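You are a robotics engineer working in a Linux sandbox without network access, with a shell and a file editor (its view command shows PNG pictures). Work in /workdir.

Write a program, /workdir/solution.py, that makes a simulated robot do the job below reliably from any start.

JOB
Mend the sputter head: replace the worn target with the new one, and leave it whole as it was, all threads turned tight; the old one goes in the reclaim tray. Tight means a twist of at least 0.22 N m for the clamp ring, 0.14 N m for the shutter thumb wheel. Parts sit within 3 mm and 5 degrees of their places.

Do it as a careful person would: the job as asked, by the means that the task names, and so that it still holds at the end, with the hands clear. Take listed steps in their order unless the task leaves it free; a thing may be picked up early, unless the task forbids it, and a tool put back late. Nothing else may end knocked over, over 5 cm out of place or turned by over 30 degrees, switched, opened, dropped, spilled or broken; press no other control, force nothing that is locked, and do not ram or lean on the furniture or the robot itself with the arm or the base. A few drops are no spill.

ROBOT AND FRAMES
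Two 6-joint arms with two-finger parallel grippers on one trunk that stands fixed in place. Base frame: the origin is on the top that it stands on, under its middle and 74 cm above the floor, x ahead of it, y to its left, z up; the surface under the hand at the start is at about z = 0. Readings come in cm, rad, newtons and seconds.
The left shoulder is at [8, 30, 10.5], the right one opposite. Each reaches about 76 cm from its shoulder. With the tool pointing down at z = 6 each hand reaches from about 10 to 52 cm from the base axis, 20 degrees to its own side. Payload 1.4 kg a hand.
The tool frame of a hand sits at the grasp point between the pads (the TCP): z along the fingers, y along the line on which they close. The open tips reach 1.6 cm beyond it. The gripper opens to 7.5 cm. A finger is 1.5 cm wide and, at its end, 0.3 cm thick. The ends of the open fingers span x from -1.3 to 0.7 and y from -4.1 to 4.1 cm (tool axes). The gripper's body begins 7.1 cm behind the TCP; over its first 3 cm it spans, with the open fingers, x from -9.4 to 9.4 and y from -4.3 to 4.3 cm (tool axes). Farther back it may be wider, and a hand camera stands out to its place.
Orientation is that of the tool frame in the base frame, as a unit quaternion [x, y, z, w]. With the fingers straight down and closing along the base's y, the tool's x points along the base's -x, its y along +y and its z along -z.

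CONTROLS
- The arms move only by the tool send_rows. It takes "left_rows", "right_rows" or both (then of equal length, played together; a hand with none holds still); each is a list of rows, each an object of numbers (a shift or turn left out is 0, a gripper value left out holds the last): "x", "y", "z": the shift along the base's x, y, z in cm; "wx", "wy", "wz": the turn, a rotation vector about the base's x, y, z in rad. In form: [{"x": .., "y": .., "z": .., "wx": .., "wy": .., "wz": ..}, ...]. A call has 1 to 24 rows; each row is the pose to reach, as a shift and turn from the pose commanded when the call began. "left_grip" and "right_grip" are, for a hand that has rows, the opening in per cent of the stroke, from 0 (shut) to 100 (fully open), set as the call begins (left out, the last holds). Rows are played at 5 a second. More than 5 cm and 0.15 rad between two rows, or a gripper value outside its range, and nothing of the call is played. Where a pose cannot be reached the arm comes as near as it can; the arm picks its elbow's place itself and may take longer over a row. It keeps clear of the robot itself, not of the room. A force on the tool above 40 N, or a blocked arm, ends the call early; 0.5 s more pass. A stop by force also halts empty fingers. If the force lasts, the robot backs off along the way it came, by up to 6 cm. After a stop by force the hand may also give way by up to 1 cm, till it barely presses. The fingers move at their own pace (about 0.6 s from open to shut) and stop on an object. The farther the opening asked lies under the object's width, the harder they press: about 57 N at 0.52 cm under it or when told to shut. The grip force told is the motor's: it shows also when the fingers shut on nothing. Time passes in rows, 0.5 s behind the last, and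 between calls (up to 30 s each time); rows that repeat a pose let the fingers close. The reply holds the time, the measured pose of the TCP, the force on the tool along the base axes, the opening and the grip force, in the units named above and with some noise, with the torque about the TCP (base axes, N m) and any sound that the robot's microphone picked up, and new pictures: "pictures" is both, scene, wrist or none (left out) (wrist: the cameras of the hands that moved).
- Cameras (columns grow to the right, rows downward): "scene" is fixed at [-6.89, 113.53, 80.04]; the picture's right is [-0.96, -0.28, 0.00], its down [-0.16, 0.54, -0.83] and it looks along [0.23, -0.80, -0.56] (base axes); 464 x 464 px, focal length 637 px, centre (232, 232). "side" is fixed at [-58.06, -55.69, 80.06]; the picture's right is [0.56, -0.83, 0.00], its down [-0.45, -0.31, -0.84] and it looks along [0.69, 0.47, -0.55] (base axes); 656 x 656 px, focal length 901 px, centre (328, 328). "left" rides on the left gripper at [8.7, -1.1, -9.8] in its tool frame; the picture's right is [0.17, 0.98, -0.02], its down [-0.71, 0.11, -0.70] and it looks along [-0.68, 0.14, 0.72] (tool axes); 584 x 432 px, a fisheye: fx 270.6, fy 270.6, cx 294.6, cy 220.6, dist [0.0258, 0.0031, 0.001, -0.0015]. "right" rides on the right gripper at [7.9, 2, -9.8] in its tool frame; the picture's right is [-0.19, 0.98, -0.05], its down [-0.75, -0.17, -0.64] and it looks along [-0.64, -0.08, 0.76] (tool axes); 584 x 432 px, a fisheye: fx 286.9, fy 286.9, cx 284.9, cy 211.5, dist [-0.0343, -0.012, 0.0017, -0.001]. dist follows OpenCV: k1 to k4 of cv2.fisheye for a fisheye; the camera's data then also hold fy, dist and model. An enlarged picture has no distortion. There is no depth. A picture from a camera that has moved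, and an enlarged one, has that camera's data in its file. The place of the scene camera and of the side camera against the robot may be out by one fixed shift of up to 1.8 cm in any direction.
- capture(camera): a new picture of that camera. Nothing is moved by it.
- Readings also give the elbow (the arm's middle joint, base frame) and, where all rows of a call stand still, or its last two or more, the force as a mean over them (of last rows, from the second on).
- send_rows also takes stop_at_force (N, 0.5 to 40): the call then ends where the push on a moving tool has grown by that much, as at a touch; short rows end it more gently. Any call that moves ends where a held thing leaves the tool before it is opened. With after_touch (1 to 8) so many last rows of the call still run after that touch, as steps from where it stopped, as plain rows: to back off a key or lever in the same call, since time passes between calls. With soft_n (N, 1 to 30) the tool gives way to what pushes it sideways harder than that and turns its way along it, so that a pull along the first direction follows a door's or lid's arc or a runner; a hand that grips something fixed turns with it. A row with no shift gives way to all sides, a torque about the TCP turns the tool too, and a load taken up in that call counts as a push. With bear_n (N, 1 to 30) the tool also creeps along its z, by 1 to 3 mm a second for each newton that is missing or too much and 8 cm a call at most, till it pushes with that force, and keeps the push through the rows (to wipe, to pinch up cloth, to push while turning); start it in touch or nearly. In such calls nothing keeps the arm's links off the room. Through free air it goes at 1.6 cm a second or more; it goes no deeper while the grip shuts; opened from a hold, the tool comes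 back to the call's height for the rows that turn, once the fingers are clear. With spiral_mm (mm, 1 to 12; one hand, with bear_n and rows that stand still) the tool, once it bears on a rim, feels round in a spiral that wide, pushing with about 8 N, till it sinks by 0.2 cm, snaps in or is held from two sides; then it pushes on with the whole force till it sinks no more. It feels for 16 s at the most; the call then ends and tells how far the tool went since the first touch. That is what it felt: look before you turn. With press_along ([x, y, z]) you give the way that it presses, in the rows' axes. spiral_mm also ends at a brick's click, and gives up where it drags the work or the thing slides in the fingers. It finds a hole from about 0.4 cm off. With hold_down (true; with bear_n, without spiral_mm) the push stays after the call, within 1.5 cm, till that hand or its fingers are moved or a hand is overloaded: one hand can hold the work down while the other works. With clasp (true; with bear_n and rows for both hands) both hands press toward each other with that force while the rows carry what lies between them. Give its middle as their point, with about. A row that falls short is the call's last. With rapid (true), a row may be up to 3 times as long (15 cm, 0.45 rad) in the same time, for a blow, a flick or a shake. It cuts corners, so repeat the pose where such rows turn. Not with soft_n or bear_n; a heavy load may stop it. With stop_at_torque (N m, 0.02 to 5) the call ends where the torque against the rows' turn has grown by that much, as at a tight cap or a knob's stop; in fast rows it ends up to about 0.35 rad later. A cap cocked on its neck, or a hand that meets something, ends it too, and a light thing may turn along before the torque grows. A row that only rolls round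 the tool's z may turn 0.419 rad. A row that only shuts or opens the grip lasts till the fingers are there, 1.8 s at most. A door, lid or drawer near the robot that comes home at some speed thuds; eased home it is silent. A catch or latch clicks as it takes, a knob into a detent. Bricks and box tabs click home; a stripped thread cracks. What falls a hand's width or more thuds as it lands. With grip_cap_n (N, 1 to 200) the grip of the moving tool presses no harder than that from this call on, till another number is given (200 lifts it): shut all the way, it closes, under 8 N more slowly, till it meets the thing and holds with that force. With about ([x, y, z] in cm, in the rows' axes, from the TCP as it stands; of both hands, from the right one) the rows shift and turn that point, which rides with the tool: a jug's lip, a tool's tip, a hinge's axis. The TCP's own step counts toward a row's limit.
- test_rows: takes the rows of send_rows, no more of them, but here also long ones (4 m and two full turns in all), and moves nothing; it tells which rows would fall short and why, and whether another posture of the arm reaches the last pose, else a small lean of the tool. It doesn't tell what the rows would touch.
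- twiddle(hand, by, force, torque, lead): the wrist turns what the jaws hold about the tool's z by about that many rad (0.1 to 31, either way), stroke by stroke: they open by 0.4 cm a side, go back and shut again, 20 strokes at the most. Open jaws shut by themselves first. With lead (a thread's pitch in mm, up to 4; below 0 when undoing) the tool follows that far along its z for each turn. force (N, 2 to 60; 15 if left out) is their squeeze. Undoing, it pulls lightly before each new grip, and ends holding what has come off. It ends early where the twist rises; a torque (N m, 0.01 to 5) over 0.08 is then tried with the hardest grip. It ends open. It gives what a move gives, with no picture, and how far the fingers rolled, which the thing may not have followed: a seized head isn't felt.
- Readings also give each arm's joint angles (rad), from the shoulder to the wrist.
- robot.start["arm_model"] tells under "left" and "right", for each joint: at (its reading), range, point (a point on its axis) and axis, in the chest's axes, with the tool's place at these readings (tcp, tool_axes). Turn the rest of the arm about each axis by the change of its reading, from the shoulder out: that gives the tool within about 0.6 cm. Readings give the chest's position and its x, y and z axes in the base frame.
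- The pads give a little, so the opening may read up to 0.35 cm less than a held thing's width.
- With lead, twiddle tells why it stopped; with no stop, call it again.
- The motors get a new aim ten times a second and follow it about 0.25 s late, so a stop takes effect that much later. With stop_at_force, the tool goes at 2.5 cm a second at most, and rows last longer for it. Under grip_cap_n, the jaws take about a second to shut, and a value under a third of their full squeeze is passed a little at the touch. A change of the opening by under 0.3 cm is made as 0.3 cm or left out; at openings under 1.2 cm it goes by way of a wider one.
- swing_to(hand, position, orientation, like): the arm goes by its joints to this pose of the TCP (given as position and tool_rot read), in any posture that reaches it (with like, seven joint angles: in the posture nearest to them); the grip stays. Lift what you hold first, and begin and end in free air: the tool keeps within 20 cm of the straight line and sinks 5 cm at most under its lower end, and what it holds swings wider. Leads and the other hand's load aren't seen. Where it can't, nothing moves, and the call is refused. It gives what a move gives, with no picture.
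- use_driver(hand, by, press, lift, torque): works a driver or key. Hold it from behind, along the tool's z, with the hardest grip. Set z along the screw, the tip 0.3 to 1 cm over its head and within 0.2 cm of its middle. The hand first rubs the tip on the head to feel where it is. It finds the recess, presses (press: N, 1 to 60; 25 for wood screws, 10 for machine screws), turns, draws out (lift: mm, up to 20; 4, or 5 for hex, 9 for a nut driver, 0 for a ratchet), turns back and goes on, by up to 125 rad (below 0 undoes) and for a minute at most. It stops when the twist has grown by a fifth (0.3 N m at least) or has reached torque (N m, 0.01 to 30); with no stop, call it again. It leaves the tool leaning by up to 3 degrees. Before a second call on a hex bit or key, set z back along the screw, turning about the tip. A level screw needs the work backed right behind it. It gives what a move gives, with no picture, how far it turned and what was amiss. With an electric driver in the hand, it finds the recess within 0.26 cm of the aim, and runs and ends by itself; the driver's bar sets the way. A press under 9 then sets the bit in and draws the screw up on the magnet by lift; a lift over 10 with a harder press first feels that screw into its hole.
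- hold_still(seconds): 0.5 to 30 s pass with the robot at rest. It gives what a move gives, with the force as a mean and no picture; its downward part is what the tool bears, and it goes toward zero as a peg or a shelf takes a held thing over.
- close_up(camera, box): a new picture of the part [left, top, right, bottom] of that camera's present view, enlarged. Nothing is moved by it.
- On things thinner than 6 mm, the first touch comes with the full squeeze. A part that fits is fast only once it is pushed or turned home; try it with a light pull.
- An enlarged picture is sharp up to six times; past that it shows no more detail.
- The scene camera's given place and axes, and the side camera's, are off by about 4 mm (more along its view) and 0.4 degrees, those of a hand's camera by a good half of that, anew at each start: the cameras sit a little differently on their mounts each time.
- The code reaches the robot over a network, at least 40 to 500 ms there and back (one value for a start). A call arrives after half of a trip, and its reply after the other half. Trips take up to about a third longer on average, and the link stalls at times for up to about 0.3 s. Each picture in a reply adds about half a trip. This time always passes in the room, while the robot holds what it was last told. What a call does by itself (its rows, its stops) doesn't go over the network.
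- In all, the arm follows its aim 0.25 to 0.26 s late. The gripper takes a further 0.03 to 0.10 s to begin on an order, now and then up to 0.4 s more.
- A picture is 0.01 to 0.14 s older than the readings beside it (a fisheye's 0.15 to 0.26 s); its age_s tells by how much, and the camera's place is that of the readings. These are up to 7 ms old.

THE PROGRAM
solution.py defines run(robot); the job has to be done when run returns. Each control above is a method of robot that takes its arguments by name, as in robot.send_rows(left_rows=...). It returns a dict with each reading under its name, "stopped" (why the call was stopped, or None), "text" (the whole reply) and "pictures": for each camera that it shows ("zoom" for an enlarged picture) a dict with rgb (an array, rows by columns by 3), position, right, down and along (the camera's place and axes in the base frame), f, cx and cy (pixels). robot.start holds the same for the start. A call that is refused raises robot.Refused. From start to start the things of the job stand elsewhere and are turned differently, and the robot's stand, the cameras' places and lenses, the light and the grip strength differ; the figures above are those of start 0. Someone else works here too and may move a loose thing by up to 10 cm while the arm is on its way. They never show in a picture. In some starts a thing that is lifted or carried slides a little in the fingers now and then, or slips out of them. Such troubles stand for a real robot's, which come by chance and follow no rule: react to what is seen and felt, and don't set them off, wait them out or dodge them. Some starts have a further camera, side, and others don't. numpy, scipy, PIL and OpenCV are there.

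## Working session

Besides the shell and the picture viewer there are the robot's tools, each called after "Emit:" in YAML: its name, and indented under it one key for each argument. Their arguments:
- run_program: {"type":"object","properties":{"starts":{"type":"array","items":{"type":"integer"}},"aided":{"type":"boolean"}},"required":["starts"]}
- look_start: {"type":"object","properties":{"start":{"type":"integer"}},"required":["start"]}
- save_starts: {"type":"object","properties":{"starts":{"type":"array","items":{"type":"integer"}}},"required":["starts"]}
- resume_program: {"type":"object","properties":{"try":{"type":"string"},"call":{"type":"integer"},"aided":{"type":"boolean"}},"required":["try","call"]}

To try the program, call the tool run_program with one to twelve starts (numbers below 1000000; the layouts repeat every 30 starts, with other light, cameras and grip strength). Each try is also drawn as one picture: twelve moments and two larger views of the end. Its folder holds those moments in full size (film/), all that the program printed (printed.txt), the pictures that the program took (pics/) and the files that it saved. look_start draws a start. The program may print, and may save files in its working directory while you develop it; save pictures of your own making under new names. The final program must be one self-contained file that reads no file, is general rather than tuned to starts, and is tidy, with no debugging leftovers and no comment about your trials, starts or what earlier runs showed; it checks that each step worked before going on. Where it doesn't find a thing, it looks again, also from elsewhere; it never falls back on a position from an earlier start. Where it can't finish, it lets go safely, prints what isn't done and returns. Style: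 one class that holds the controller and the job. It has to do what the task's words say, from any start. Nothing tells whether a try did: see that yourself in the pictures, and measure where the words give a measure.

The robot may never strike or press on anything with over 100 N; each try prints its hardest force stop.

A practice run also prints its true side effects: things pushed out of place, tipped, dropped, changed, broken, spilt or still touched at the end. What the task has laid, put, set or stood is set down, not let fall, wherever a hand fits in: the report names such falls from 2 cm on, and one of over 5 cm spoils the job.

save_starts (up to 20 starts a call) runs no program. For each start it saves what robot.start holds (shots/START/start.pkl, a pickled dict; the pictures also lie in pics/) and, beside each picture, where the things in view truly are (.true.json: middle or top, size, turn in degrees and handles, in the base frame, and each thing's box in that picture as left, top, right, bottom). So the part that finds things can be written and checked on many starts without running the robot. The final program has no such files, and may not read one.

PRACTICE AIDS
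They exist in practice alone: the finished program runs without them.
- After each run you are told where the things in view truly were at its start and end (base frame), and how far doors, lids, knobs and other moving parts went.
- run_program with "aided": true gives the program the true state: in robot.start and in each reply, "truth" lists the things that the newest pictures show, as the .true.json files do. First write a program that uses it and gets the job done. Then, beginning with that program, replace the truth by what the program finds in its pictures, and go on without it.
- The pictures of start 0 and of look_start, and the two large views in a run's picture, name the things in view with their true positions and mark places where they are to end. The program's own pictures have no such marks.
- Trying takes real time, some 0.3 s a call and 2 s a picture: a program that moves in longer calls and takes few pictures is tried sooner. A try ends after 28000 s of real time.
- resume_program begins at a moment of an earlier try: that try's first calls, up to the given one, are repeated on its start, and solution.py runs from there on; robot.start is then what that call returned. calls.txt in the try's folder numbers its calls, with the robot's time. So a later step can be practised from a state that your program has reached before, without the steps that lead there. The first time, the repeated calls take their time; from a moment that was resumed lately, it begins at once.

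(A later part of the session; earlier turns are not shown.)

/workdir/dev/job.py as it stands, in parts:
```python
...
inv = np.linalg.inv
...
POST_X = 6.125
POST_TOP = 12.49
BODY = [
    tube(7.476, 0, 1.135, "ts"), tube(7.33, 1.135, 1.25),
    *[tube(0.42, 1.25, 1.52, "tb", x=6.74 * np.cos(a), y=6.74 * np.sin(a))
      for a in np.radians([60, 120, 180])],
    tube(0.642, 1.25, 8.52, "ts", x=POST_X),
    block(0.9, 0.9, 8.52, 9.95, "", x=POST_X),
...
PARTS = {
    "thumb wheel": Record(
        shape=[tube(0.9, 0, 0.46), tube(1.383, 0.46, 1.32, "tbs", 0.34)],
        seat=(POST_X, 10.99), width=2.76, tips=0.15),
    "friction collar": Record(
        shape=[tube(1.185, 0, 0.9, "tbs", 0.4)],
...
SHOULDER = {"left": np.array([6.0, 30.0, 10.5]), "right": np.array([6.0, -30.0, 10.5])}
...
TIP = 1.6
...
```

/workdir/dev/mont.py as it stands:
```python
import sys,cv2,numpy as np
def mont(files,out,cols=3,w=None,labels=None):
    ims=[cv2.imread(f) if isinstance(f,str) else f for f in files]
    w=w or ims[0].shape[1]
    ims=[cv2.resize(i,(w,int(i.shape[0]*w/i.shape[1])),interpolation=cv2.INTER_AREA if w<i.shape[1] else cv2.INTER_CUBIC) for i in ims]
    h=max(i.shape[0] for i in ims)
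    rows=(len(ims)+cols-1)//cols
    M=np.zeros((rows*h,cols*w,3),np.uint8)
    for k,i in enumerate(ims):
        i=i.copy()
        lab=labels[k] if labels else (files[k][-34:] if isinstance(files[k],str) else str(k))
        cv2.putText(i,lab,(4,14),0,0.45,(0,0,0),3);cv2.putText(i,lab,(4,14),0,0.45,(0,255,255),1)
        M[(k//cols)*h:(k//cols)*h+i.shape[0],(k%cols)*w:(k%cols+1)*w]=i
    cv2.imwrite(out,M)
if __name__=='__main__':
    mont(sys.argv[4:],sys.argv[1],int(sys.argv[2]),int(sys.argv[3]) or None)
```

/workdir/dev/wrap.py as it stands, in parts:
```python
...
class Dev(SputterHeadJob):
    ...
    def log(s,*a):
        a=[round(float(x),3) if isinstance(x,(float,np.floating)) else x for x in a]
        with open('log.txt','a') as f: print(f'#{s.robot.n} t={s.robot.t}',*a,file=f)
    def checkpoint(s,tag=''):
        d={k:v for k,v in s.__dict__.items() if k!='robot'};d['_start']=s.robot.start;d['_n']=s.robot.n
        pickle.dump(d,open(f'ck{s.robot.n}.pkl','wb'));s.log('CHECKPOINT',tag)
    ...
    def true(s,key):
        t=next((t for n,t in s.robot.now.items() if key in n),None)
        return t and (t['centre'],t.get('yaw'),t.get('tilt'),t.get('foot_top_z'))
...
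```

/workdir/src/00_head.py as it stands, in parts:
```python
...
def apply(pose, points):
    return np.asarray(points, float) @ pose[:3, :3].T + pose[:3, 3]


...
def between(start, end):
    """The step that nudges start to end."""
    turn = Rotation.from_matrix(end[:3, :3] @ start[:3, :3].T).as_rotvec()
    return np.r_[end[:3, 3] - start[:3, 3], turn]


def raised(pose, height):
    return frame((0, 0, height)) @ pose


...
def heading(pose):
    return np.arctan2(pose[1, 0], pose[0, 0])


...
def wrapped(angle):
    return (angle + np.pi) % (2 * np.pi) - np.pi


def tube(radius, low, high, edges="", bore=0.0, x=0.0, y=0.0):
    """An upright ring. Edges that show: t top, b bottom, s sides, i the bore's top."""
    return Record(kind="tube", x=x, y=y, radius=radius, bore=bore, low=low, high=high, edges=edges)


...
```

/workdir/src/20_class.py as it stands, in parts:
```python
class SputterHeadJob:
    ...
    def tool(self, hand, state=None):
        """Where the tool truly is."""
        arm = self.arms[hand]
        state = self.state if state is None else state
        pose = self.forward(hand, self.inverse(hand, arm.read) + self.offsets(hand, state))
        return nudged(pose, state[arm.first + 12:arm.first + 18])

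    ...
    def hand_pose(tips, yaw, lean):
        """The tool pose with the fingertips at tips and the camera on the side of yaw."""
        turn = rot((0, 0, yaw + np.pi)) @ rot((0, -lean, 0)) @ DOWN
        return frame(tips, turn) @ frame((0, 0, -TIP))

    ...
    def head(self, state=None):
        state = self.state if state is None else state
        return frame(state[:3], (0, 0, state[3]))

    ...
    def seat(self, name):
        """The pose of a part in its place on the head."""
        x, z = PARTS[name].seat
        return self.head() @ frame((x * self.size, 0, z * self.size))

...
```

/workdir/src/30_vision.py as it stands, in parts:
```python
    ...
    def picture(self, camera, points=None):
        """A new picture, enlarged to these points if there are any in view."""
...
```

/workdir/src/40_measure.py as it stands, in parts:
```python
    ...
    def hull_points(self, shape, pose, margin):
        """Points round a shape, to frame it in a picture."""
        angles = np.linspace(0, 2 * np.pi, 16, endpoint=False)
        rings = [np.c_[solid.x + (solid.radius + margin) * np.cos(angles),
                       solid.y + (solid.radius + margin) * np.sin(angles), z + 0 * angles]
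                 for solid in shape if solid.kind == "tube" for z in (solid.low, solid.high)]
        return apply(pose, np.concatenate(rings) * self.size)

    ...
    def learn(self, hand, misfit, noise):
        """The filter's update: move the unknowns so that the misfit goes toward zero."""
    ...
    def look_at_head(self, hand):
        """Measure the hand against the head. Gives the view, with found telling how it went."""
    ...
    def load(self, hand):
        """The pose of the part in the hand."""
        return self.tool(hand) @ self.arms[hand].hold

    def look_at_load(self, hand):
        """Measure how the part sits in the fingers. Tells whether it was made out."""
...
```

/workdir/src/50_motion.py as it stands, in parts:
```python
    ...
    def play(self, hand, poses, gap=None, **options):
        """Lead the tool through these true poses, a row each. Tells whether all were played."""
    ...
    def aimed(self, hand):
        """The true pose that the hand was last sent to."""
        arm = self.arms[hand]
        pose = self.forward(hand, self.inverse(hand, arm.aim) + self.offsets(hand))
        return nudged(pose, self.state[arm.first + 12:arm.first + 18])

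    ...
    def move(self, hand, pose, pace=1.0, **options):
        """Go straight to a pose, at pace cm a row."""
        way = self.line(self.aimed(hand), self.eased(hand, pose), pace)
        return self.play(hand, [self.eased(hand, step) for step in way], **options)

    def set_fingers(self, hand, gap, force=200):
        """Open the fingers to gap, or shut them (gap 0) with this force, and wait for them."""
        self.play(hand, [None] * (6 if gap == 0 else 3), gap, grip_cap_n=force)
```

```bash
cd /workdir && cat runs/007_start0/log.txt | cut -c1-230; ls runs/007_start0/pics runs/007_start0/fits; cat runs/007_start0/calls.log | cut -c1-260 | sed -n 10,40p
```

```text
#3 t=3.8   fit head 0.664 d [-0.97 -1.88 -0.27] [-3.9  1.1  3.7]
#3 t=3.8 state [25.56 16.53 -0.12 -0.87  0.95] [-0.41  0.33  0.29  0.91  3.56 -1.26] [-0.02  0.   -0.01]
#5 t=7.7   fit head 0.659 d [ 0.   -0.13 -0.06] [-0.4  0.1  0.4]
#5 t=7.7 state [25.52 16.53 -0.14 -0.85  0.95] [-0.5   0.42  0.31  1.01  3.74 -0.69] [-0.01  0.08 -0.02]
#8 t=14.8   fit head 0.594 d [-0.09  0.56  0.02] [ 0.1  0.7 -0.3]
#8 t=14.8 state [25.73 16.89 -0.46 -0.91  0.97] [-0.6   0.26  0.13  1.04  3.72 -3.85] [ 0.11 -0.05 -0.04]
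#10 t=16.4   fit head 0.588 d [ 0.05 -0.02  0.02] [-0. -0. -0.]
#10 t=16.4 state [25.75 16.89 -0.58 -0.91  0.97] [-0.53  0.31  0.15  0.97  3.73 -3.66] [ 0.14 -0.05 -0.04]
#12 t=18.2   fit head 0.521 d [-0.07  0.09  0.02] [ 0.1  0.  -0. ]
#13 t=19.4 CHECKPOINT 
#14 t=22.0 grip 2.56 [0.05 0.03 0.05] ([29.6, 11.6, 11.2], -52.0, 0, [10.5, 11.8])
#15 t=22.8  turn 0.03 [ 0.06  0.05  0.05  0.09  0.12 -1.22] -0.17 [0.3, 0.6, 0.5] ([29.6, 11.6, 11.2], -52.0, 0, [10.5, 11.8])
#16 t=23.6  turn 0.06 [ 0.04  0.01  0.06  0.07 -0.   -1.51] -0.22 [0.4, 1.2, -0.7] ([29.6, 11.6, 11.2], -52.0, 0, [10.5, 11.9])
#17 t=24.3  turn 0.09 [ 0.05  0.02  0.06 -0.09 -0.09 -1.45] -0.23 [2.7, -0.7, 1.4] ([29.6, 11.6, 11.2], -52.0, 0, [10.5, 11.8])
#18 t=25.1  turn 0.12 [ 0.06  0.02  0.05 -0.17 -0.1  -1.26] -0.21 [0.4, -0.3, 0.0] ([29.6, 11.6, 11.2], -52.0, 0, [10.5, 11.8])
#19 t=25.9  turn 0.2 [ 0.01 -0.08  0.02 -0.16 -0.14 -1.21] -0.19 [-1.1, 0.8, 0.6] ([29.6, 11.6, 11.2], -52.0, 0, [10.5, 11.9])
#20 t=27.4  turn 0.4 [ 0.03 -0.15  0.04 -0.36 -0.33 -1.8 ] -0.24 [-0.5, 0.3, -1.0] ([29.6, 11.6, 11.2], -45.0, 0, [10.5, 11.9])
#21 t=29.4  turn 1.3 [ 0.18 -0.06  0.03 -0.04 -0.5  -0.49] -0.06 [-3.5, 1.7, -0.9] ([29.6, 11.6, 11.2], 7.0, 0, [10.5, 11.9])
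#22 t=32.1  turn 2.6 [ 0.12  0.15  0.05  0.45 -0.04 -0.51] -0.08 [-1.7, 0.4, 1.8] ([29.6, 11.6, 11.2], 82.0, 0, [10.6, 11.9])
#23 t=33.1  pull [0.12 0.2  0.09] [-0.3, 0.3, -1.7] ([29.6, 11.6, 11.2], 82.0, 0, [10.6, 11.9])
#24 t=33.1 CHECKPOINT 
#29 t=44.8 grip 2.52 [-0.    0.   -0.12] ([29.6, 11.6, 11.2], 82.0, 0, [10.6, 11.9])
#30 t=47.3  turn 1.3 [ 0.08  0.08 -0.1   0.21 -0.09 -0.76] -0.06 [1.0, 0.5, 0.0] ([29.6, 11.6, 11.2], 156.0, 0, [10.6, 11.9])
#31 t=50.1  turn 2.6 [ 0.03  0.09 -0.1   0.32  0.26 -0.68] -0.05 [-0.2, 0.1, 1.4] ([29.6, 11.6, 11.3], -129.0, 0, [10.6, 11.9])
#32 t=51.1  pull [-0.    0.13 -0.07] [-1.3, 0.3, -1.4] ([29.6, 11.6, 11.3], -129.0, 0, [10.6, 11.9])
#33 t=51.1 CHECKPOINT 
#38 t=62.9 grip 2.52 [ 0.01  0.15 -0.15] ([29.6, 11.6, 11.3], -129.0, 0, [10.6, 11.9])
#39 t=65.5  turn 1.3 [-0.09  0.16 -0.12  0.26  0.14 -0.34] -0.04 [-4.6, 3.7, 0.2] ([29.6, 11.6, 11.3], -55.0, 0, [10.6, 11.9])
#40 t=68.3  turn 2.6 [-0.11 -0.02 -0.1   0.03  0.39 -0.56] -0.08 [-0.7, 0.3, -0.2] ([29.6, 11.6, 11.3], 20.0, 0, [10.6, 12.0])
#41 t=69.2  pull [-0.15  0.03 -0.09] [-3.6, -0.2, -2.3] ([29.6, 11.6, 11.3], 20.0, 0, [10.6, 12.0])
#42 t=69.2 CHECKPOINT 
#47 t=81.1 grip 2.52 [-0.    0.08 -0.01] ([29.6, 11.6, 11.3], 21.0, 0, [10.6, 12.0])
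#48 t=83.7  turn 1.3 [ 0.02  0.14 -0.03  0.34 -0.38 -0.41] -0.09 [0.6, 0.2, 1.2] ([29.6, 11.6, 11.3], 95.0, 0, [10.7, 12.0])
#49 t=86.5  turn 2.6 [-0.04  0.04  0.03  0.14  0.06 -0.43] -0.06 [5.0, -4.0, 2.4] ([29.6, 11.6, 11.3], 169.0, 0, [10.7, 12.0])
#50 t=87.5  pull [-0.08  0.07  0.03] [-2.3, 0.0, -5.8] ([29.6, 11.6, 11.3], 169.0, 0, [10.7, 12.0])
#51 t=87.5 CHECKPOINT 
#56 t=99.3 grip 2.52 [-0.03  0.04 -0.06] ([29.6, 11.6, 11.3], 169.0, 0, [10.7, 12.0])
#57 t=101.9  turn 1.3 [ 0.04  0.15 -0.04  0.31 -0.12 -0.48] -0.08 [-4.2, 2.2, -0.6] ([29.6, 11.6, 11.4], -117.0, 0, [10.7, 12.0])
#58 t=104.7  turn 2.6 [ 0.02  0.07 -0.02  0.33  0.27 -0.73] -0.05 [4.9, -3.0, 2.1] ([29.6, 11.6, 11.4], -42.0, 0, [10.7, 12.0])
#59 t=105.7  pull [-0.03  0.07 -0.01] [-1.5, 0.8, -2.5] ([29.6, 11.6, 11.4], -42.0, 0, [10.7, 12.0])
#60 t=105.7 CHECKPOINT 
#65 t=117.5 grip 2.52 [ 0.03  0.14 -0.1 ] ([29.6, 11.6, 11.4], -41.0, 0, [10.7, 12.0])
#66 t=120.1  turn 1.3 [-0.13  0.03 -0.07  0.52  0.16 -0.55] -0.12 [4.2, -1.5, 2.4] ([29.6, 11.6, 11.4], 33.0, 0, [10.7, 12.1])
#67 t=122.8  turn 2.6 [-0.06  0.03 -0.04  0.35  0.51 -0.6 ] -0.06 [4.9, -4.5, 2.4] ([29.6, 11.6, 11.4], 108.0, 0, [10.8, 12.1])
#68 t=123.8  pull [-0.12  0.03 -0.05] [-3.6, 2.5, -4.0] ([29.6, 11.6, 11.4], 108.0, 0, [10.8, 12.1])
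#69 t=123.8 CHECKPOINT 
runs/007_start0/fits:
0003_head.jpg
0003_head.pkl
0005_head.jpg
0005_head.pkl
0008_head.jpg
0008_head.pkl
0010_head.jpg
0010_head.pkl
0012_head.jpg
0012_head.pkl

runs/007_start0/pics:
000_left.json
000_left.png
000_right.json
000_right.png
000_scene.json
000_scene.png
000_side.json
000_side.png
003_zoom.json
003_zoom.png
006_zoom.json
006_zoom.png
010_zoom.json
010_zoom.png
012_zoom.json
012_zoom.png
014_zoom.json
014_zoom.png
029_zoom.json
029_zoom.png
040_zoom.json
040_zoom.png
052_zoom.json
052_zoom.png
064_zoom.json
064_zoom.png
076_zoom.json
076_zoom.png
088_zoom.json
088_zoom.png
#10 t=16.4 close_up {'camera': 'left', 'box': [146, 6, 321, 187]}
#11 t=18.2 send_rows {'left_rows': 4} p=[29.06, 11.5, 12.17] F=[0.8, -0.1, 0.3] T=[0.04, 0.0, 0.02] gap=4.0/0.1 q6=-1.176 
#12 t=18.2 close_up {'camera': 'left', 'box': [138, 8, 321, 207]}
#13 t=19.4 send_rows {'left_rows': 1} p=[29.0, 11.59, 12.1] F=[0.9, -0.2, 0.7] T=[0.02, 0.02, 0.01] gap=4.0/0.1 q6=-1.176 
#14 t=22.0 send_rows {'grip_cap_n': 25, 'left_grip': 0.0, 'left_rows': 6} p=[28.99, 11.59, 12.04] F=[-0.4, 0.1, -0.4] T=[0.04, 0.04, 0.0] gap=2.56/20.8 q6=-1.18 
#15 t=22.8 send_rows {'left_rows': 1} p=[29.0, 11.61, 12.04] F=[0.3, 0.6, 0.5] T=[0.02, 0.05, -0.17] gap=2.56/20.4 q6=-1.173 
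#16 t=23.6 send_rows {'left_rows': 1} p=[28.99, 11.58, 12.04] F=[0.4, 1.2, -0.7] T=[-0.03, 0.11, -0.22] gap=2.56/21.0 q6=-1.145 
#17 t=24.3 send_rows {'left_rows': 1} p=[28.98, 11.56, 12.05] F=[2.7, -0.7, 1.4] T=[0.0, 0.09, -0.23] gap=2.56/20.1 q6=-1.115 
#18 t=25.1 send_rows {'left_rows': 1} p=[29.01, 11.57, 12.04] F=[0.4, -0.3, 0.0] T=[0.01, 0.13, -0.21] gap=2.56/22.3 q6=-1.082 
#19 t=25.9 send_rows {'left_rows': 1} p=[28.99, 11.5, 12.01] F=[-1.1, 0.8, 0.6] T=[-0.02, 0.12, -0.19] gap=2.52/21.0 q6=-1.0 
#20 t=27.4 send_rows {'left_rows': 2} p=[28.98, 11.38, 12.05] F=[-0.5, 0.3, -1.0] T=[-0.01, 0.03, -0.24] gap=2.48/21.6 q6=-0.817 
#21 t=29.4 send_rows {'left_rows': 7} p=[29.19, 11.17, 12.14] F=[-3.5, 1.7, -0.9] T=[0.01, -0.01, -0.06] gap=2.48/22.1 q6=0.045 
#22 t=32.1 send_rows {'left_rows': 11} p=[29.56, 11.14, 12.31] F=[-1.7, 0.4, 1.8] T=[0.05, 0.06, -0.08] gap=2.48/22.0 q6=1.269 
#23 t=33.1 send_rows {'left_rows': 2} p=[29.54, 11.17, 12.35] F=[-0.3, 0.3, -1.7] T=[-0.25, -0.13, -0.01] gap=2.48/21.3 q6=1.271 
#24 t=33.1 close_up {'camera': 'left', 'box': [227, 147, 334, 232]}
#25 t=34.4 send_rows {'left_rows': 3} p=[29.52, 11.1, 12.31] F=[2.1, -0.9, 3.5] T=[-0.02, -0.03, -0.01] gap=2.48/21.5 q6=1.271 
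#26 t=35.8 send_rows {'grip_cap_n': 200, 'left_grip': 53.33, 'left_rows': 3} p=[29.45, 11.08, 12.3] F=[-0.3, 0.2, 0.7] T=[0.05, 0.01, 0.0] gap=4.0/0.0 q6=1.276 
#27 t=41.2 send_rows {'left_rows': 24} p=[29.2, 11.45, 11.94] F=[1.2, -0.6, -0.2] T=[-0.01, 0.01, 0.09] gap=4.0/0.0 q6=-0.969 
#28 t=42.2 send_rows {'left_rows': 2} p=[29.15, 11.54, 11.93] F=[0.4, -1.8, 0.5] T=[0.03, -0.02, 0.06] gap=4.0/0.0 q6=-1.175 
#29 t=44.8 send_rows {'grip_cap_n': 25, 'left_grip': 0.0, 'left_rows': 6} p=[29.03, 11.6, 11.9] F=[1.4, -1.9, -0.7] T=[0.09, 0.05, 0.04] gap=2.52/21.7 q6=-1.173 
#30 t=47.3 send_rows {'left_rows': 10} p=[28.94, 11.3, 12.05] F=[1.0, 0.5, 0.0] T=[0.01, -0.04, -0.06] gap=2.52/21.2 q6=0.042 
#31 t=50.1 send_rows {'left_rows': 11} p=[29.34, 11.03, 12.21] F=[-0.2, 0.1, 1.4] T=[0.04, 0.02, -0.05] gap=2.52/21.1 q6=1.274 
#32 t=51.1 send_rows {'left_rows': 2} p=[29.31, 11.07, 12.24] F=[-1.3, 0.3, -1.4] T=[-0.05, 0.01, -0.03] gap=2.52/21.5 q6=1.272 
#33 t=51.1 close_up {'camera': 'left', 'box': [226, 153, 332, 237]}
#34 t=52.4 send_rows {'left_rows': 3} p=[29.34, 11.03, 12.22] F=[0.3, -0.1, 0.2] T=[-0.07, 0.02, 0.0] gap=2.52/21.0 q6=1.274 
#35 t=53.8 send_rows {'grip_cap_n': 200, 'left_grip': 53.33, 'left_rows': 3} p=[29.36, 11.04, 12.19] F=[1.1, -1.2, 0.7] T=[0.04, 0.0, -0.03] gap=4.03/0.1 q6=1.272 
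#36 t=59.1 send_rows {'left_rows': 24} p=[29.24, 11.46, 12.0] F=[2.1, -0.7, 0.9] T=[0.02, -0.02, 0.03] gap=4.03/0.0 q6=-0.892 
#37 t=60.3 send_rows {'left_rows': 3} p=[29.19, 11.65, 11.9] F=[1.7, 0.5, 0.6] T=[0.0, 0.05, -0.05] gap=4.03/0.1 q6=-1.169 
#38 t=62.9 send_rows {'grip_cap_n': 25, 'left_grip': 0.0, 'left_rows': 6} p=[29.06, 11.76, 11.92] F=[-0.3, 0.5, 0.6] T=[-0.03, 0.02, 0.02] gap=2.52/21.8 q6=-1.18 
#39 t=65.5 send_rows {'left_rows': 10} p=[28.86, 11.4, 12.08] F=[-4.6, 3.7, 0.2] T=[-0.24, -0.01, -0.04] gap=2.52/21.1 q6=0.047 
#40 t=68.3 send_rows {'left_rows': 11} p=[29.26, 10.95, 12.27] F=[-0.7, 0.3, -0.2] T=[0.13, 0.1, -0.08] gap=2.52/21.6 q6=1.274 
```

```bash
cd /workdir && tail -8 runs/007_start0/calls.txt | cut -c1-200; python3 dev/mont.py v/a.jpg 4 400 runs/007_start0/fits/0003_head.jpg runs/007_start0/fits/0008_head.jpg runs/007_start0/fits/0010_head.jpg runs/007_start0/fits/0012_head.jpg runs/007_start0/pics/029_zoom.png runs/007_start0/pics/052_zoom.png runs/007_start0/pics/076_zoom.png runs/007_start0/pics/088_zoom.png
```

```text
66 120.1 s send_rows
67 122.8 s send_rows
68 123.8 s send_rows
69 123.9 s close_up
70 125.1 s send_rows
71 126.7 s send_rows
72 132.1 s send_rows
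73 133.3 s send_rows
```

View /workdir/v/a.jpg

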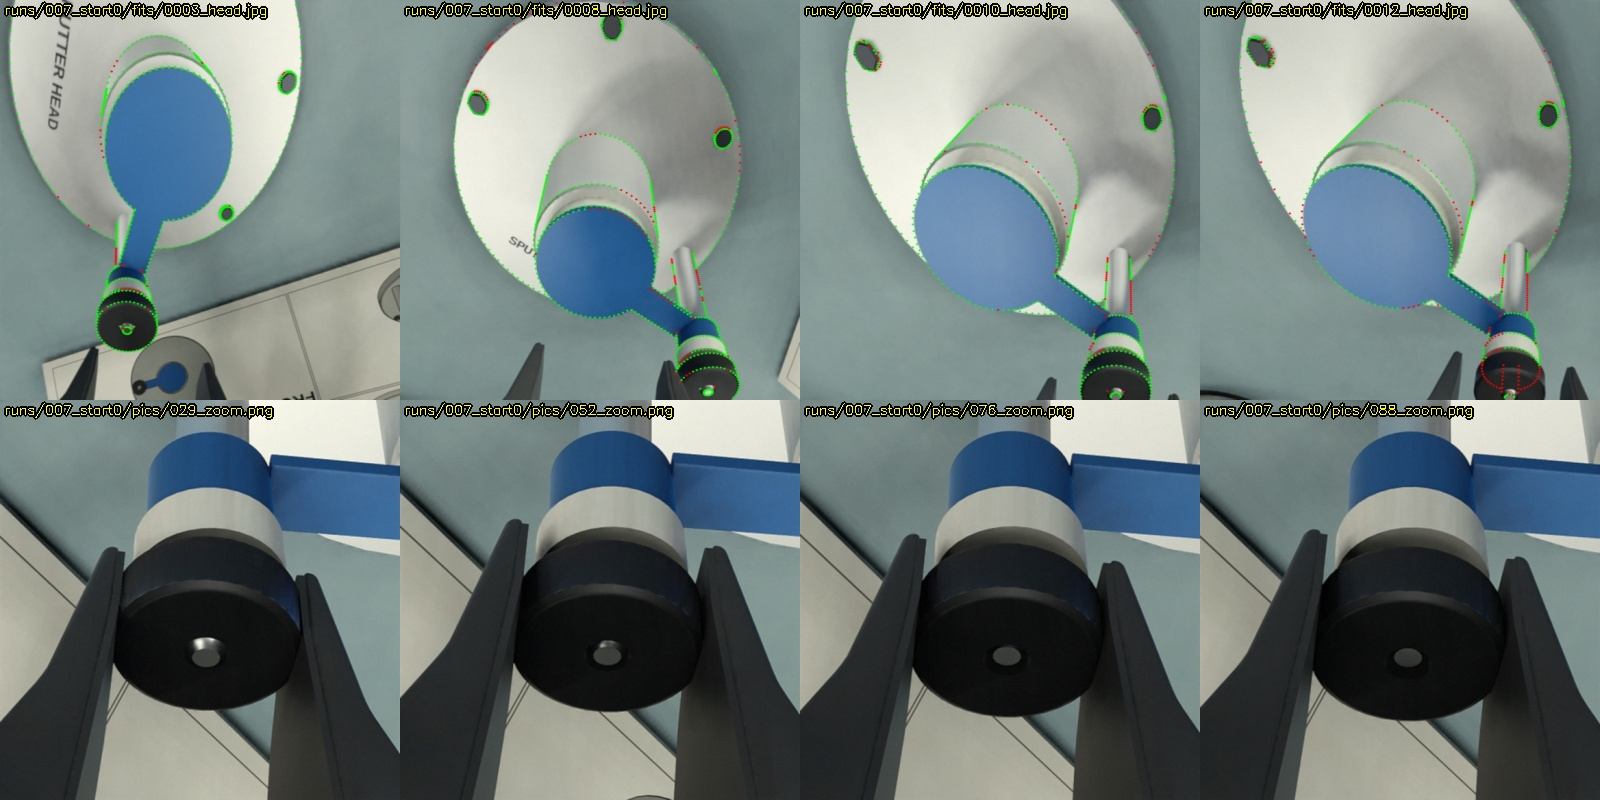

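```bash
cd /workdir && cat > solution.py <<'EOF'
import sys; sys.path.insert(0,'/workdir/dev')
from wrap import *
def run(robot):
    j=Dev(robot,'007_start0/ck69.pkl');h='left';arm=j.arms[h];L=0.12
    def post(z): return j.seat('thumb wheel')[:3,3]+[0,0,z]
    y0=np.arctan2(*(SHOULDER[h]-post(0))[1::-1])
    z=0.5;A=1.8
    for i in range(24):
        y=y0+wrapped(heading(j.aimed(h))-y0)
        j.play(h,[j.hand_pose(post(z),y,L)]*2+[j.hand_pose(post(z),a,L) for a in np.linspace(y,y0-A,10)[1:]],gap=3.8,rapid=True,grip_cap_n=200)
        e0=between(j.aimed(h),j.tool(h))
        S=j.tool(h)
        way=[j.hand_pose(post(z),y0-A,L)]*3+[j.hand_pose(post(z+0.2),a,L) for a in np.linspace(y0-A,y0+A,13)[1:]]
        j.play(h,way+[raised(way[-1],0.8)]*2,gap=0,rapid=True)
        d=between(S,j.tool(h))
        j.log('stroke',i,e0[:3],arm.gap,'rise',d[2],j.reply['left_wrist_force'],j.true('wheel'))
        z+=0.1*2*A/2/np.pi
        j.checkpoint()
        if d[2]>0.7: break
    j.picture(h,j.hull_points(PARTS['thumb wheel'].shape,j.seat('thumb wheel'),1.5))
    j.checkpoint()
    print(''.join(l for l in open('log.txt') if 'CHECK' not in l))
EOF
```

```text
(no output)
```

Emit:
resume_program:
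  try: "007_start0"
  call: 69
  aided: true

```text
start 0: the program ran to its end; ended at 140 s after 9 calls; force stops 0; side effects: spu nut is still touched; picture: runs/008_start0/film.png
truly, at the start (base frame, cm): head flange middle [26.0, 16.2, 6.0], turned -52.0 degrees; new target middle [27.0, 47.1, 1.4], turned -43.0 degrees; aperture ring middle [26.0, 16.2, 7.0], turned -52.0 degrees; shutter middle [27.4, 14.5, 8.8], turned -52.0 degrees; friction collar middle [29.6, 11.7, 10.1], turned -52.0 degrees; cathode shield middle [26.0, 16.2, 4.1], turned -52.0 degrees; shutter thumb wheel middle [29.6, 11.6, 11.2], turned -52.0 degrees; spu scrap top [21.7, -12.3, 0.4], turned -79.0 degrees; orange duster middle [36.6, -24.6, 2.1], its own corners [[35.8, -22.5, 0.1], [34.6, -33.4, 0.3], [32.1, -17.9, 1.1], [40.2, -14.6, 0.1]], 18% lying open; leaflet middle [49.2, 16.6, 13.1], turned -103.0 degrees; spares board middle [31.5, 46.9, 0.4], turned -105.0 degrees; reclaim tray middle [21.7, -12.3, 1.2], turned -79.0 degrees; jar lid middle [68.4, -8.4, 8.0], turned 54.0 degrees; sample jar middle [68.4, -8.4, 4.2], turned 54.0 degrees; code reader book-in key middle [79.2, 13.8, 2.9], slid to -0.0 (shut 0.0, open 0.3)
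truly, at the end (base frame, cm): head flange middle [26.0, 16.2, 6.0], turned -52.0 degrees; new target middle [27.0, 47.1, 1.4], turned -43.0 degrees; aperture ring middle [26.0, 16.2, 7.0], turned -52.0 degrees; shutter middle [27.4, 14.5, 8.8], turned -52.0 degrees; friction collar middle [29.7, 11.7, 10.1], turned -49.0 degrees; cathode shield middle [26.0, 16.2, 4.1], turned -52.0 degrees; shutter thumb wheel middle [29.7, 11.7, 12.3], turned 160.0 degrees; spu scrap top [21.7, -12.3, 0.4], turned -79.0 degrees; orange duster middle [36.6, -24.6, 2.1], its own corners [[35.8, -22.5, 0.1], [34.6, -33.4, 0.3], [32.1, -17.9, 1.1], [40.2, -14.6, 0.1]], 18% lying open; leaflet middle [49.2, 16.6, 13.1], turned -103.0 degrees; reclaim tray middle [21.7, -12.3, 1.2], turned -79.0 degrees; jar lid middle [68.4, -8.4, 8.0], turned 54.0 degrees; sample jar middle [68.4, -8.4, 4.2], turned 54.0 degrees; spares board middle [31.5, 46.9, 0.4], turned -105.0 degrees
truly, parts that move: code reader book-in key slides from 0 (shut) to 3 (open) mm: -0 at the start, -0 to -0 on the way, -0 at the end
#73 t=131.9 stroke 0 [ 0.18  0.07 -0.06] 2.48 rise 0.06 [-1.8, 1.8, -7.3] ([29.6, 11.6, 11.5], -46.0, 0, [10.8, 12.1])
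#77 t=139.8 stroke 1 [ 0.2   0.08 -0.12] 2.52 rise 0.817 [0.0, 0.4, -0.7] ([29.7, 11.7, 12.3], 160.0, 0, [11.7, 13.0])
```

```bash
cd /workdir && cat > solution.py <<'EOF'
import sys; sys.path.insert(0,'/workdir/dev')
from wrap import *
def run(robot):
    j=Dev(robot,'008_start0/ck78.pkl');h='left';arm=j.arms[h];L=0.12
    def home(p): return np.arctan2(*(SHOULDER[h]-p)[1::-1])
    def tips(): return apply(j.aimed(h),(0,0,TIP))
    def zoom(tag,pts):
        v=j.picture(h,pts);cv2.imwrite(f'z_{j.robot.n}_{tag}.png',v.image[...,::-1])
        vv={**vars(v),'fields':{}};pickle.dump(dict(view=vv,head=j.head(),size=j.size,tool=j.tool(h),truth=j.robot.now),open(f'z_{j.robot.n}_{tag}.pkl','wb'))
    def park(name,xy,dy=0):
        arm.held=name
        j.look_at_load(h)
        up=tips()[2]-j.load(h)[2,3];j.log('tips above foot',up)
        p=np.r_[xy,tips()[2]];y=home(p)+dy
        j.move(h,j.hand_pose(p,y,L),2)
        p[2]=j.state[2]+up+0.8
        j.move(h,j.hand_pose(p,y,L),2);j.look_at_load(h)
        p[2]-=1.2
        j.move(h,j.hand_pose(p,y,L),0.3);j.log('down',j.load(h)[:3,3],j.state[2],j.true(name))
        j.lying[name]=j.load(h);j.set_fingers(h,arm.gap+1.3);arm.held=None
        j.move(h,raised(j.aimed(h),3));zoom(name.split()[-1],j.hull_points(PARTS[name].shape,j.lying[name],0.5));j.log('parked',j.true(name))
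        p[2]=j.state[2]+14;j.move(h,j.hand_pose(p,y,L),2)
        j.checkpoint(name+' parked')
    def take(name,dy,lift):
        part=PARTS[name];p=j.seat(name)[:3,3];y=home(p)+dy
        def at(z): return j.hand_pose(j.seat(name)[:3,3]+[0,0,part.tips*j.size+z],y,L)
        j.move(h,j.hand_pose(np.r_[p[:2],j.state[2]+14],y,L),2,gap=min(7.5,part.width+1.4));j.look_at_head(h)
        zoom('on_'+name.split()[-1],j.hull_points(BODY[7:9],j.head(),1.3))
        j.move(h,at(0.5),1);j.look_at_head(h)
        zoom('on_'+name.split()[-1],j.hull_points(BODY[7:9],j.head(),1.3))
        j.move(h,at(0),0.5);j.set_fingers(h,0,25)
        arm.hold=inv(j.tool(h))@j.seat(name);arm.held=name;j.mounted.remove(name)
        j.log('grip',name,arm.gap,between(at(0),j.tool(h))[:3])
        j.move(h,at(lift),0.4);j.log('lifted',between(at(lift),j.tool(h))[:3],j.true(name))
    arm.hold=inv(j.tool(h))@raised(j.seat('thumb wheel'),1.15)
    j.move(h,raised(j.aimed(h),1.6),0.4)
    park('thumb wheel',(24,31),1.0)
    # feel the stud top
    p=j.seat('thumb wheel')[:3,3];p[2]=j.state[2]+14;y=home(p)
    j.move(h,j.hand_pose(p,y,L),2,gap=0);j.look_at_head(h)
    for dz in (0.6,0.3,0,-0.3,-0.6,-0.9):
        p=apply(j.head(),np.array([POST_X,0,POST_TOP])*j.size)
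        j.move(h,j.hand_pose(p+[0,0,dz],y,L),0.3);j.log('feel',dz,apply(j.tool(h),(0,0,TIP))-p,j.reply['left_wrist_force'])
    zoom('feel',j.hull_points(BODY[7:9],j.head(),1.3))
    j.learn(h,lambda s:np.array([apply(j.tool(h,s),(0,0,TIP))[2]-s[2]-POST_TOP*s[4]]),np.eye(1)*0.04**2)
    j.log('state',j.state[:5],np.degrees(j.state[5:11]),j.state[11:14])
    j.move(h,raised(j.aimed(h),2.5))
    take('friction collar',0,3.5);park('friction collar',(29,31))
    take('shutter',0,5);park('shutter',(35,37))
    p=j.seat('thumb wheel')[:3,3];p[2]=j.state[2]+14
    for dy in (-1.2,1.2):
        j.move(h,j.hand_pose(p,home(p)+dy,L),2,gap=7.5);j.look_at_head(h);zoom('post',j.hull_points([tube(0.7,8,12.5,x=POST_X)],j.head(),.3))
    j.checkpoint()
    print(''.join(l for l in open('log.txt')))
EOF
ls runs/008_start0
```

```text
calls.log
calls.txt
ck73.pkl
ck77.pkl
ck78.pkl
film
film.png
fits
log.txt
pics
printed.txt
solution.py
```

Emit:
resume_program:
  try: "008_start0"
  call: 78
  aided: true

```text
start 0: the program ran to its end; ended at 220 s after 62 calls; force stops 0; side effects: none; picture: runs/009_start0/film.png
truly, at the start (base frame, cm): head flange middle [26.0, 16.2, 6.0], turned -52.0 degrees; new target middle [27.0, 47.1, 1.4], turned -43.0 degrees; aperture ring middle [26.0, 16.2, 7.0], turned -52.0 degrees; shutter middle [27.4, 14.5, 8.8], turned -52.0 degrees; friction collar middle [29.6, 11.7, 10.1], turned -52.0 degrees; cathode shield middle [26.0, 16.2, 4.1], turned -52.0 degrees; shutter thumb wheel middle [29.6, 11.6, 11.2], turned -52.0 degrees; spu scrap top [21.7, -12.3, 0.4], turned -79.0 degrees; orange duster middle [36.6, -24.6, 2.1], its own corners [[35.8, -22.5, 0.1], [34.6, -33.4, 0.3], [32.1, -17.9, 1.1], [40.2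, -14.6, 0.1]], 18% lying open; leaflet middle [49.2, 16.6, 13.1], turned -103.0 degrees; spares board middle [31.5, 46.9, 0.4], turned -105.0 degrees; reclaim tray middle [21.7, -12.3, 1.2], turned -79.0 degrees; jar lid middle [68.4, -8.4, 8.0], turned 54.0 degrees; sample jar middle [68.4, -8.4, 4.2], turned 54.0 degrees; code reader book-in key middle [79.2, 13.8, 2.9], slid to -0.0 (shut 0.0, open 0.3)
truly, at the end (base frame, cm): head flange middle [26.0, 16.2, 6.0], turned -52.0 degrees; new target middle [27.0, 47.1, 1.4], turned -43.0 degrees; aperture ring middle [26.0, 16.2, 7.0], turned -52.0 degrees; shutter middle [32.1, 36.1, 0.8], turned -1.0 degrees; friction collar middle [29.7, 30.3, 0.4], turned -9.0 degrees; cathode shield middle [26.0, 16.2, 4.1], turned -52.0 degrees; shutter thumb wheel middle [24.7, 30.3, 0.7], turned 148.0 degrees; spu scrap top [21.7, -12.3, 0.4], turned -79.0 degrees; orange duster middle [36.6, -24.6, 2.1], its own corners [[35.8, -22.5, 0.1], [34.6, -33.4, 0.3], [32.1, -17.9, 1.1], [40.2, -14.6, 0.1]], 18% lying open; leaflet middle [49.2, 16.6, 13.1], turned -103.0 degrees; reclaim tray middle [21.7, -12.3, 1.2], turned -79.0 degrees; jar lid middle [68.4, -8.4, 8.0], turned 54.0 degrees; sample jar middle [68.4, -8.4, 4.2], turned 54.0 degrees; spares board middle [31.5, 46.9, 0.4], turned -105.0 degrees
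truly, parts that move: code reader book-in key slides from 0 (shut) to 3 (open) mm: -0 at the start, -0 to -0 on the way, -0 at the end
[ WARN:0@39.278] global loadsave.cpp:1063 imwrite_ Unsupported depth image for selected encoder is fallbacked to CV_8U.
#80 t=141.3   fit wheel 0.645 d [-0.11 -0.14 -0.1 ] [ 0.8  2.7 -1.7]
#80 t=141.3 tips above foot 0.359
#83 t=146.1   fit wheel 0.525 d [-0.   -0.01  0.01] [-0.3 -0.1  0.1]
#84 t=148.0 down [24.1  30.97 -0.08] -0.378 ([24.7, 30.3, 0.8], 148.0, 2, [0.1, 1.6])
#87 t=150.6 parked ([24.7, 30.3, 0.7], 148.0, 0, [0.0, 1.3])
#88 t=152.5 CHECKPOINT thumb wheel parked
#90 t=156.7   fit head 0.581 d [-0.1  -0.08 -0.01] [0.1 0.1 0. ]
#91 t=158.7 feel 0.6 [0.05 0.07 0.75] [0.0, -0.8, -0.2]
#92 t=159.5 feel 0.3 [0.03 0.04 0.41] [2.3, -1.5, 2.8]
#93 t=160.3 feel 0 [0.07 0.01 0.28] [0.4, 0.6, 3.3]
#94 t=161.3 feel -0.3 [0.07 0.   0.28] [2.0, -0.8, 5.5]
#95 t=162.2 feel -0.6 [ 0.04 -0.03  0.25] [0.3, -0.7, 5.2]
#96 t=163.2 feel -0.9 [ 0.04 -0.01  0.23] [0.5, -0.9, 7.9]
#97 t=163.2 state [25.75 16.87 -0.18 -0.91  0.97] [-0.54  0.29 -0.01  1.13  3.71 -3.8 ] [ 0.06 -0.02 -0.21]
#100 t=165.8   fit head 0.591 d [-0.03  0.02 -0.03] [-0.  -0.   0.2]
#103 t=167.8   fit head 0.571 d [-0.02 -0.    0.06] [-0. -0.  0.]
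#106 t=171.7 grip friction collar 2.16 [-0.    0.02  0.02]
#107 t=174.1 lifted [-0.06  0.07 -0.09] ([29.6, 11.6, 13.5], -49.0, 2, [13.0, 14.0])
#108 t=174.1   fit collar 0.666 d [-0.02 -0.06 -0.02] [-2.  -1.3  0.3]
#108 t=174.1 tips above foot 0.252
#111 t=179.0   fit collar 0.61 d [-0. -0.  0.] [-0. -0.  0.]
#112 t=180.8 down [29.16 31.02 -0.12] -0.122 ([29.7, 30.2, 0.5], -9.0, 3, [0.0, 1.0])
#115 t=183.3 parked ([29.7, 30.3, 0.4], -9.0, 0, [0.0, 0.8])
#116 t=185.2 CHECKPOINT friction collar parked
#118 t=187.9   fit head 0.613 d [0.05 0.09 0.  ] [-0.  -0.   0.1]
#121 t=190.1   fit head 0.594 d [-0.07 -0.04  0.03] [-0.   0.   0.1]
#124 t=194.0 grip shutter 1.87 [0.03 0.01 0.07]
#125 t=197.2 lifted [ 0.02  0.01 -0.08] ([27.4, 14.5, 13.6], -52.0, 2, [12.7, 14.6])
#126 t=197.2   fit shutter 0.654 d [-0.04 -0.02 -0.04] [-0.8 -1.4  0.1]
#126 t=197.2 tips above foot 0.585
#129 t=202.6   fit shutter 0.567 d [-0.  0.  0.] [-0.   0.1  0. ]
#130 t=204.5 down [35.18 36.88 -0.09] -0.059 ([32.0, 36.1, 0.8], -1.0, 1, [0.0, 1.6])
#133 t=207.1 parked ([32.1, 36.1, 0.8], -1.0, 0, [0.0, 1.5])
#134 t=209.0 CHECKPOINT shutter parked
#136 t=213.8   fit head 0.567 d [0.01 0.01 0.04] [-0.2  0.2 -0.1]
#139 t=219.6   fit head 0.625 d [-0.02  0.05 -0.02] [0.1 0.1 0.1]
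#140 t=219.6 CHECKPOINT
```

```bash
cd /workdir && ls runs/009_start0/z_*.png; python3 dev/mont.py v/a.jpg 4 450 $(ls runs/009_start0/z_*.png | sort -t_ -k3 -n) runs/009_start0/fits/0108*.jpg runs/009_start0/fits/0126*.jpg
```

```text
runs/009_start0/z_101_on_collar.png
runs/009_start0/z_104_on_collar.png
runs/009_start0/z_115_collar.png
runs/009_start0/z_119_on_shutter.png
runs/009_start0/z_122_on_shutter.png
runs/009_start0/z_133_shutter.png
runs/009_start0/z_137_post.png
runs/009_start0/z_140_post.png
runs/009_start0/z_87_wheel.png
runs/009_start0/z_97_feel.png
```

View /workdir/v/a.jpg

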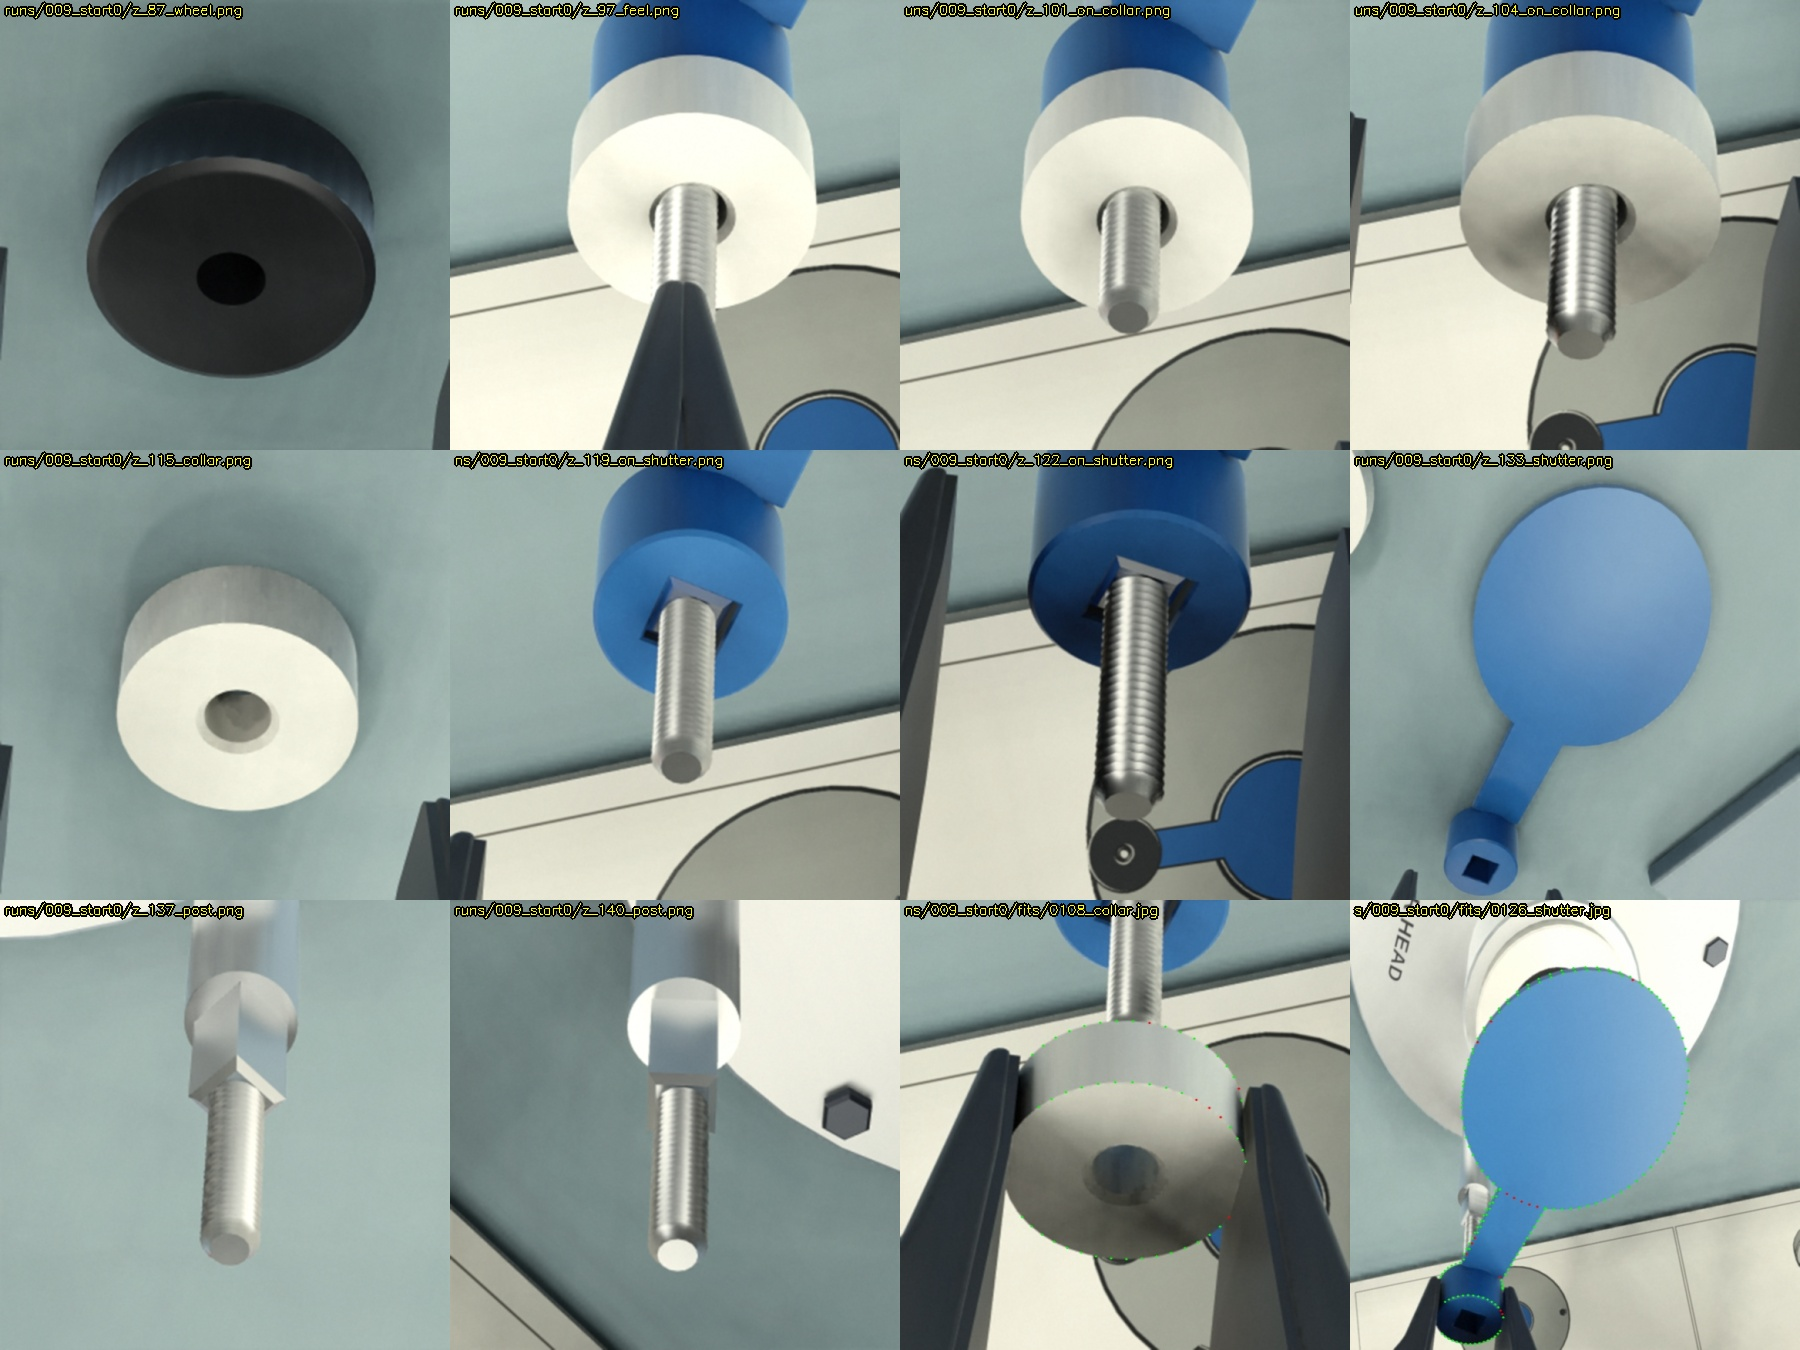

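```bash
cd /workdir && cat >> dev/wrap.py <<'EOF'
class Exp(Dev):
    """Hand-driven helpers for exploring."""
    h='left';L=0.12
    def home(j,p): return np.arctan2(*(SHOULDER[j.h]-p)[1::-1])
    def tip(j): return apply(j.aimed(j.h),(0,0,TIP))
    def zoom(j,tag,pts,cam=None):
        v=j.picture(cam or j.h,pts);cv2.imwrite(f'z_{j.robot.n:03d}_{tag}.png',np.clip(v.image[...,::-1],0,255).astype(np.uint8))
        vv={**vars(v),'fields':{}};pickle.dump(dict(view=vv,head=j.head(),size=j.size,tool=j.tool(j.h),gap=j.arms[j.h].gap,truth=j.robot.now),open(f'z_{j.robot.n:03d}_{tag}.pkl','wb'))
    def xpark(j,name,xy,dy=0):
        h=j.h;L=j.L;arm=j.arms[h];arm.held=name
        j.look_at_load(h)
        up=j.tip()[2]-j.load(h)[2,3];j.log('tips above foot',up)
        p=j.tip();p[2]=j.state[2]+13.5+up;j.move(h,raised(j.aimed(h),p[2]-j.tip()[2]),1)
        p[:2]=xy;y=j.home(p)+dy
        j.move(h,j.hand_pose(p,y,L),2)
        p[2]=j.state[2]+up+0.8
        j.move(h,j.hand_pose(p,y,L),2);j.look_at_load(h)
        p[2]-=1.2
        j.move(h,j.hand_pose(p,y,L),0.3);j.log('down',j.load(h)[:3,3],j.state[2],j.true(name))
        j.lying[name]=j.load(h);j.set_fingers(h,arm.gap+1.3);arm.held=None
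        j.move(h,raised(j.aimed(h),3));j.zoom(name.split()[-1],j.hull_points(PARTS[name].shape,j.lying[name],0.5));j.log('parked',j.true(name))
        p[2]=j.state[2]+14;j.move(h,j.hand_pose(p,y,L),2)
        j.checkpoint(name+' parked')
    def xtake(j,name,dy,lift):
        h=j.h;L=j.L;arm=j.arms[h]
        part=PARTS[name];p=j.seat(name)[:3,3];y=j.home(p)+dy
        def at(z): return j.hand_pose(j.seat(name)[:3,3]+[0,0,part.tips*j.size+z],y,L)
        j.move(h,j.hand_pose(np.r_[p[:2],j.state[2]+14],y,L),2,gap=min(7.5,part.width+1.4));j.look_at_head(h)
        j.move(h,at(2.5),1);j.look_at_head(h)
        j.zoom('on_'+name.split()[-1],j.hull_points(part.shape,j.seat(name),.5))
        j.move(h,at(0),0.5);j.set_fingers(h,0,25)
        arm.hold=inv(j.tool(h))@j.seat(name);arm.held=name;j.mounted.remove(name)
        j.log('grip',name,arm.gap,between(at(0),j.tool(h))[:3])
        j.move(h,at(lift),0.4);j.log('lifted',between(at(lift),j.tool(h))[:3],j.true(name))
EOF
cat > solution.py <<'EOF'
import sys; sys.path.insert(0,'/workdir/dev')
from wrap import *
def run(robot):
    j=Exp(robot,'009_start0/ck140.pkl');h='left';arm=j.arms[h]
    def hand(tag):
        pts=apply(j.tool(h),[(x,y,z) for x in (-11,11) for y in (-4,4) for z in (2,-16)])
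        for c in ('scene','side'): j.zoom(tag+c,pts,c)
    hand('handA')
    j.xtake('shield',-0.3,7);j.xpark('shield',(14,8),0.5)
    p=j.state[:3]+[0,0,14]
    for dy,z in ((-0.3,9),(-1.7,9),(0.8,12),(1.7,8)):
        j.move(h,j.hand_pose(p,j.home(p)+dy,0.2),2,gap=7.5);j.move(h,raised(j.aimed(h),z-14),2);j.look_at_head(h)
        j.zoom('ring',j.hull_points([tube(2.8,1,7)],j.head(),.3))
        if dy>0: hand('handB')
        j.move(h,raised(j.aimed(h),14-z),2)
    j.checkpoint();j.log(list(j.robot.truth))
    print(''.join(l for l in open('log.txt')))
    print([t for n,t in j.robot.truth.items() if 'clamp' in n or 'worn' in n])
EOF
```

```text
(no output)
```

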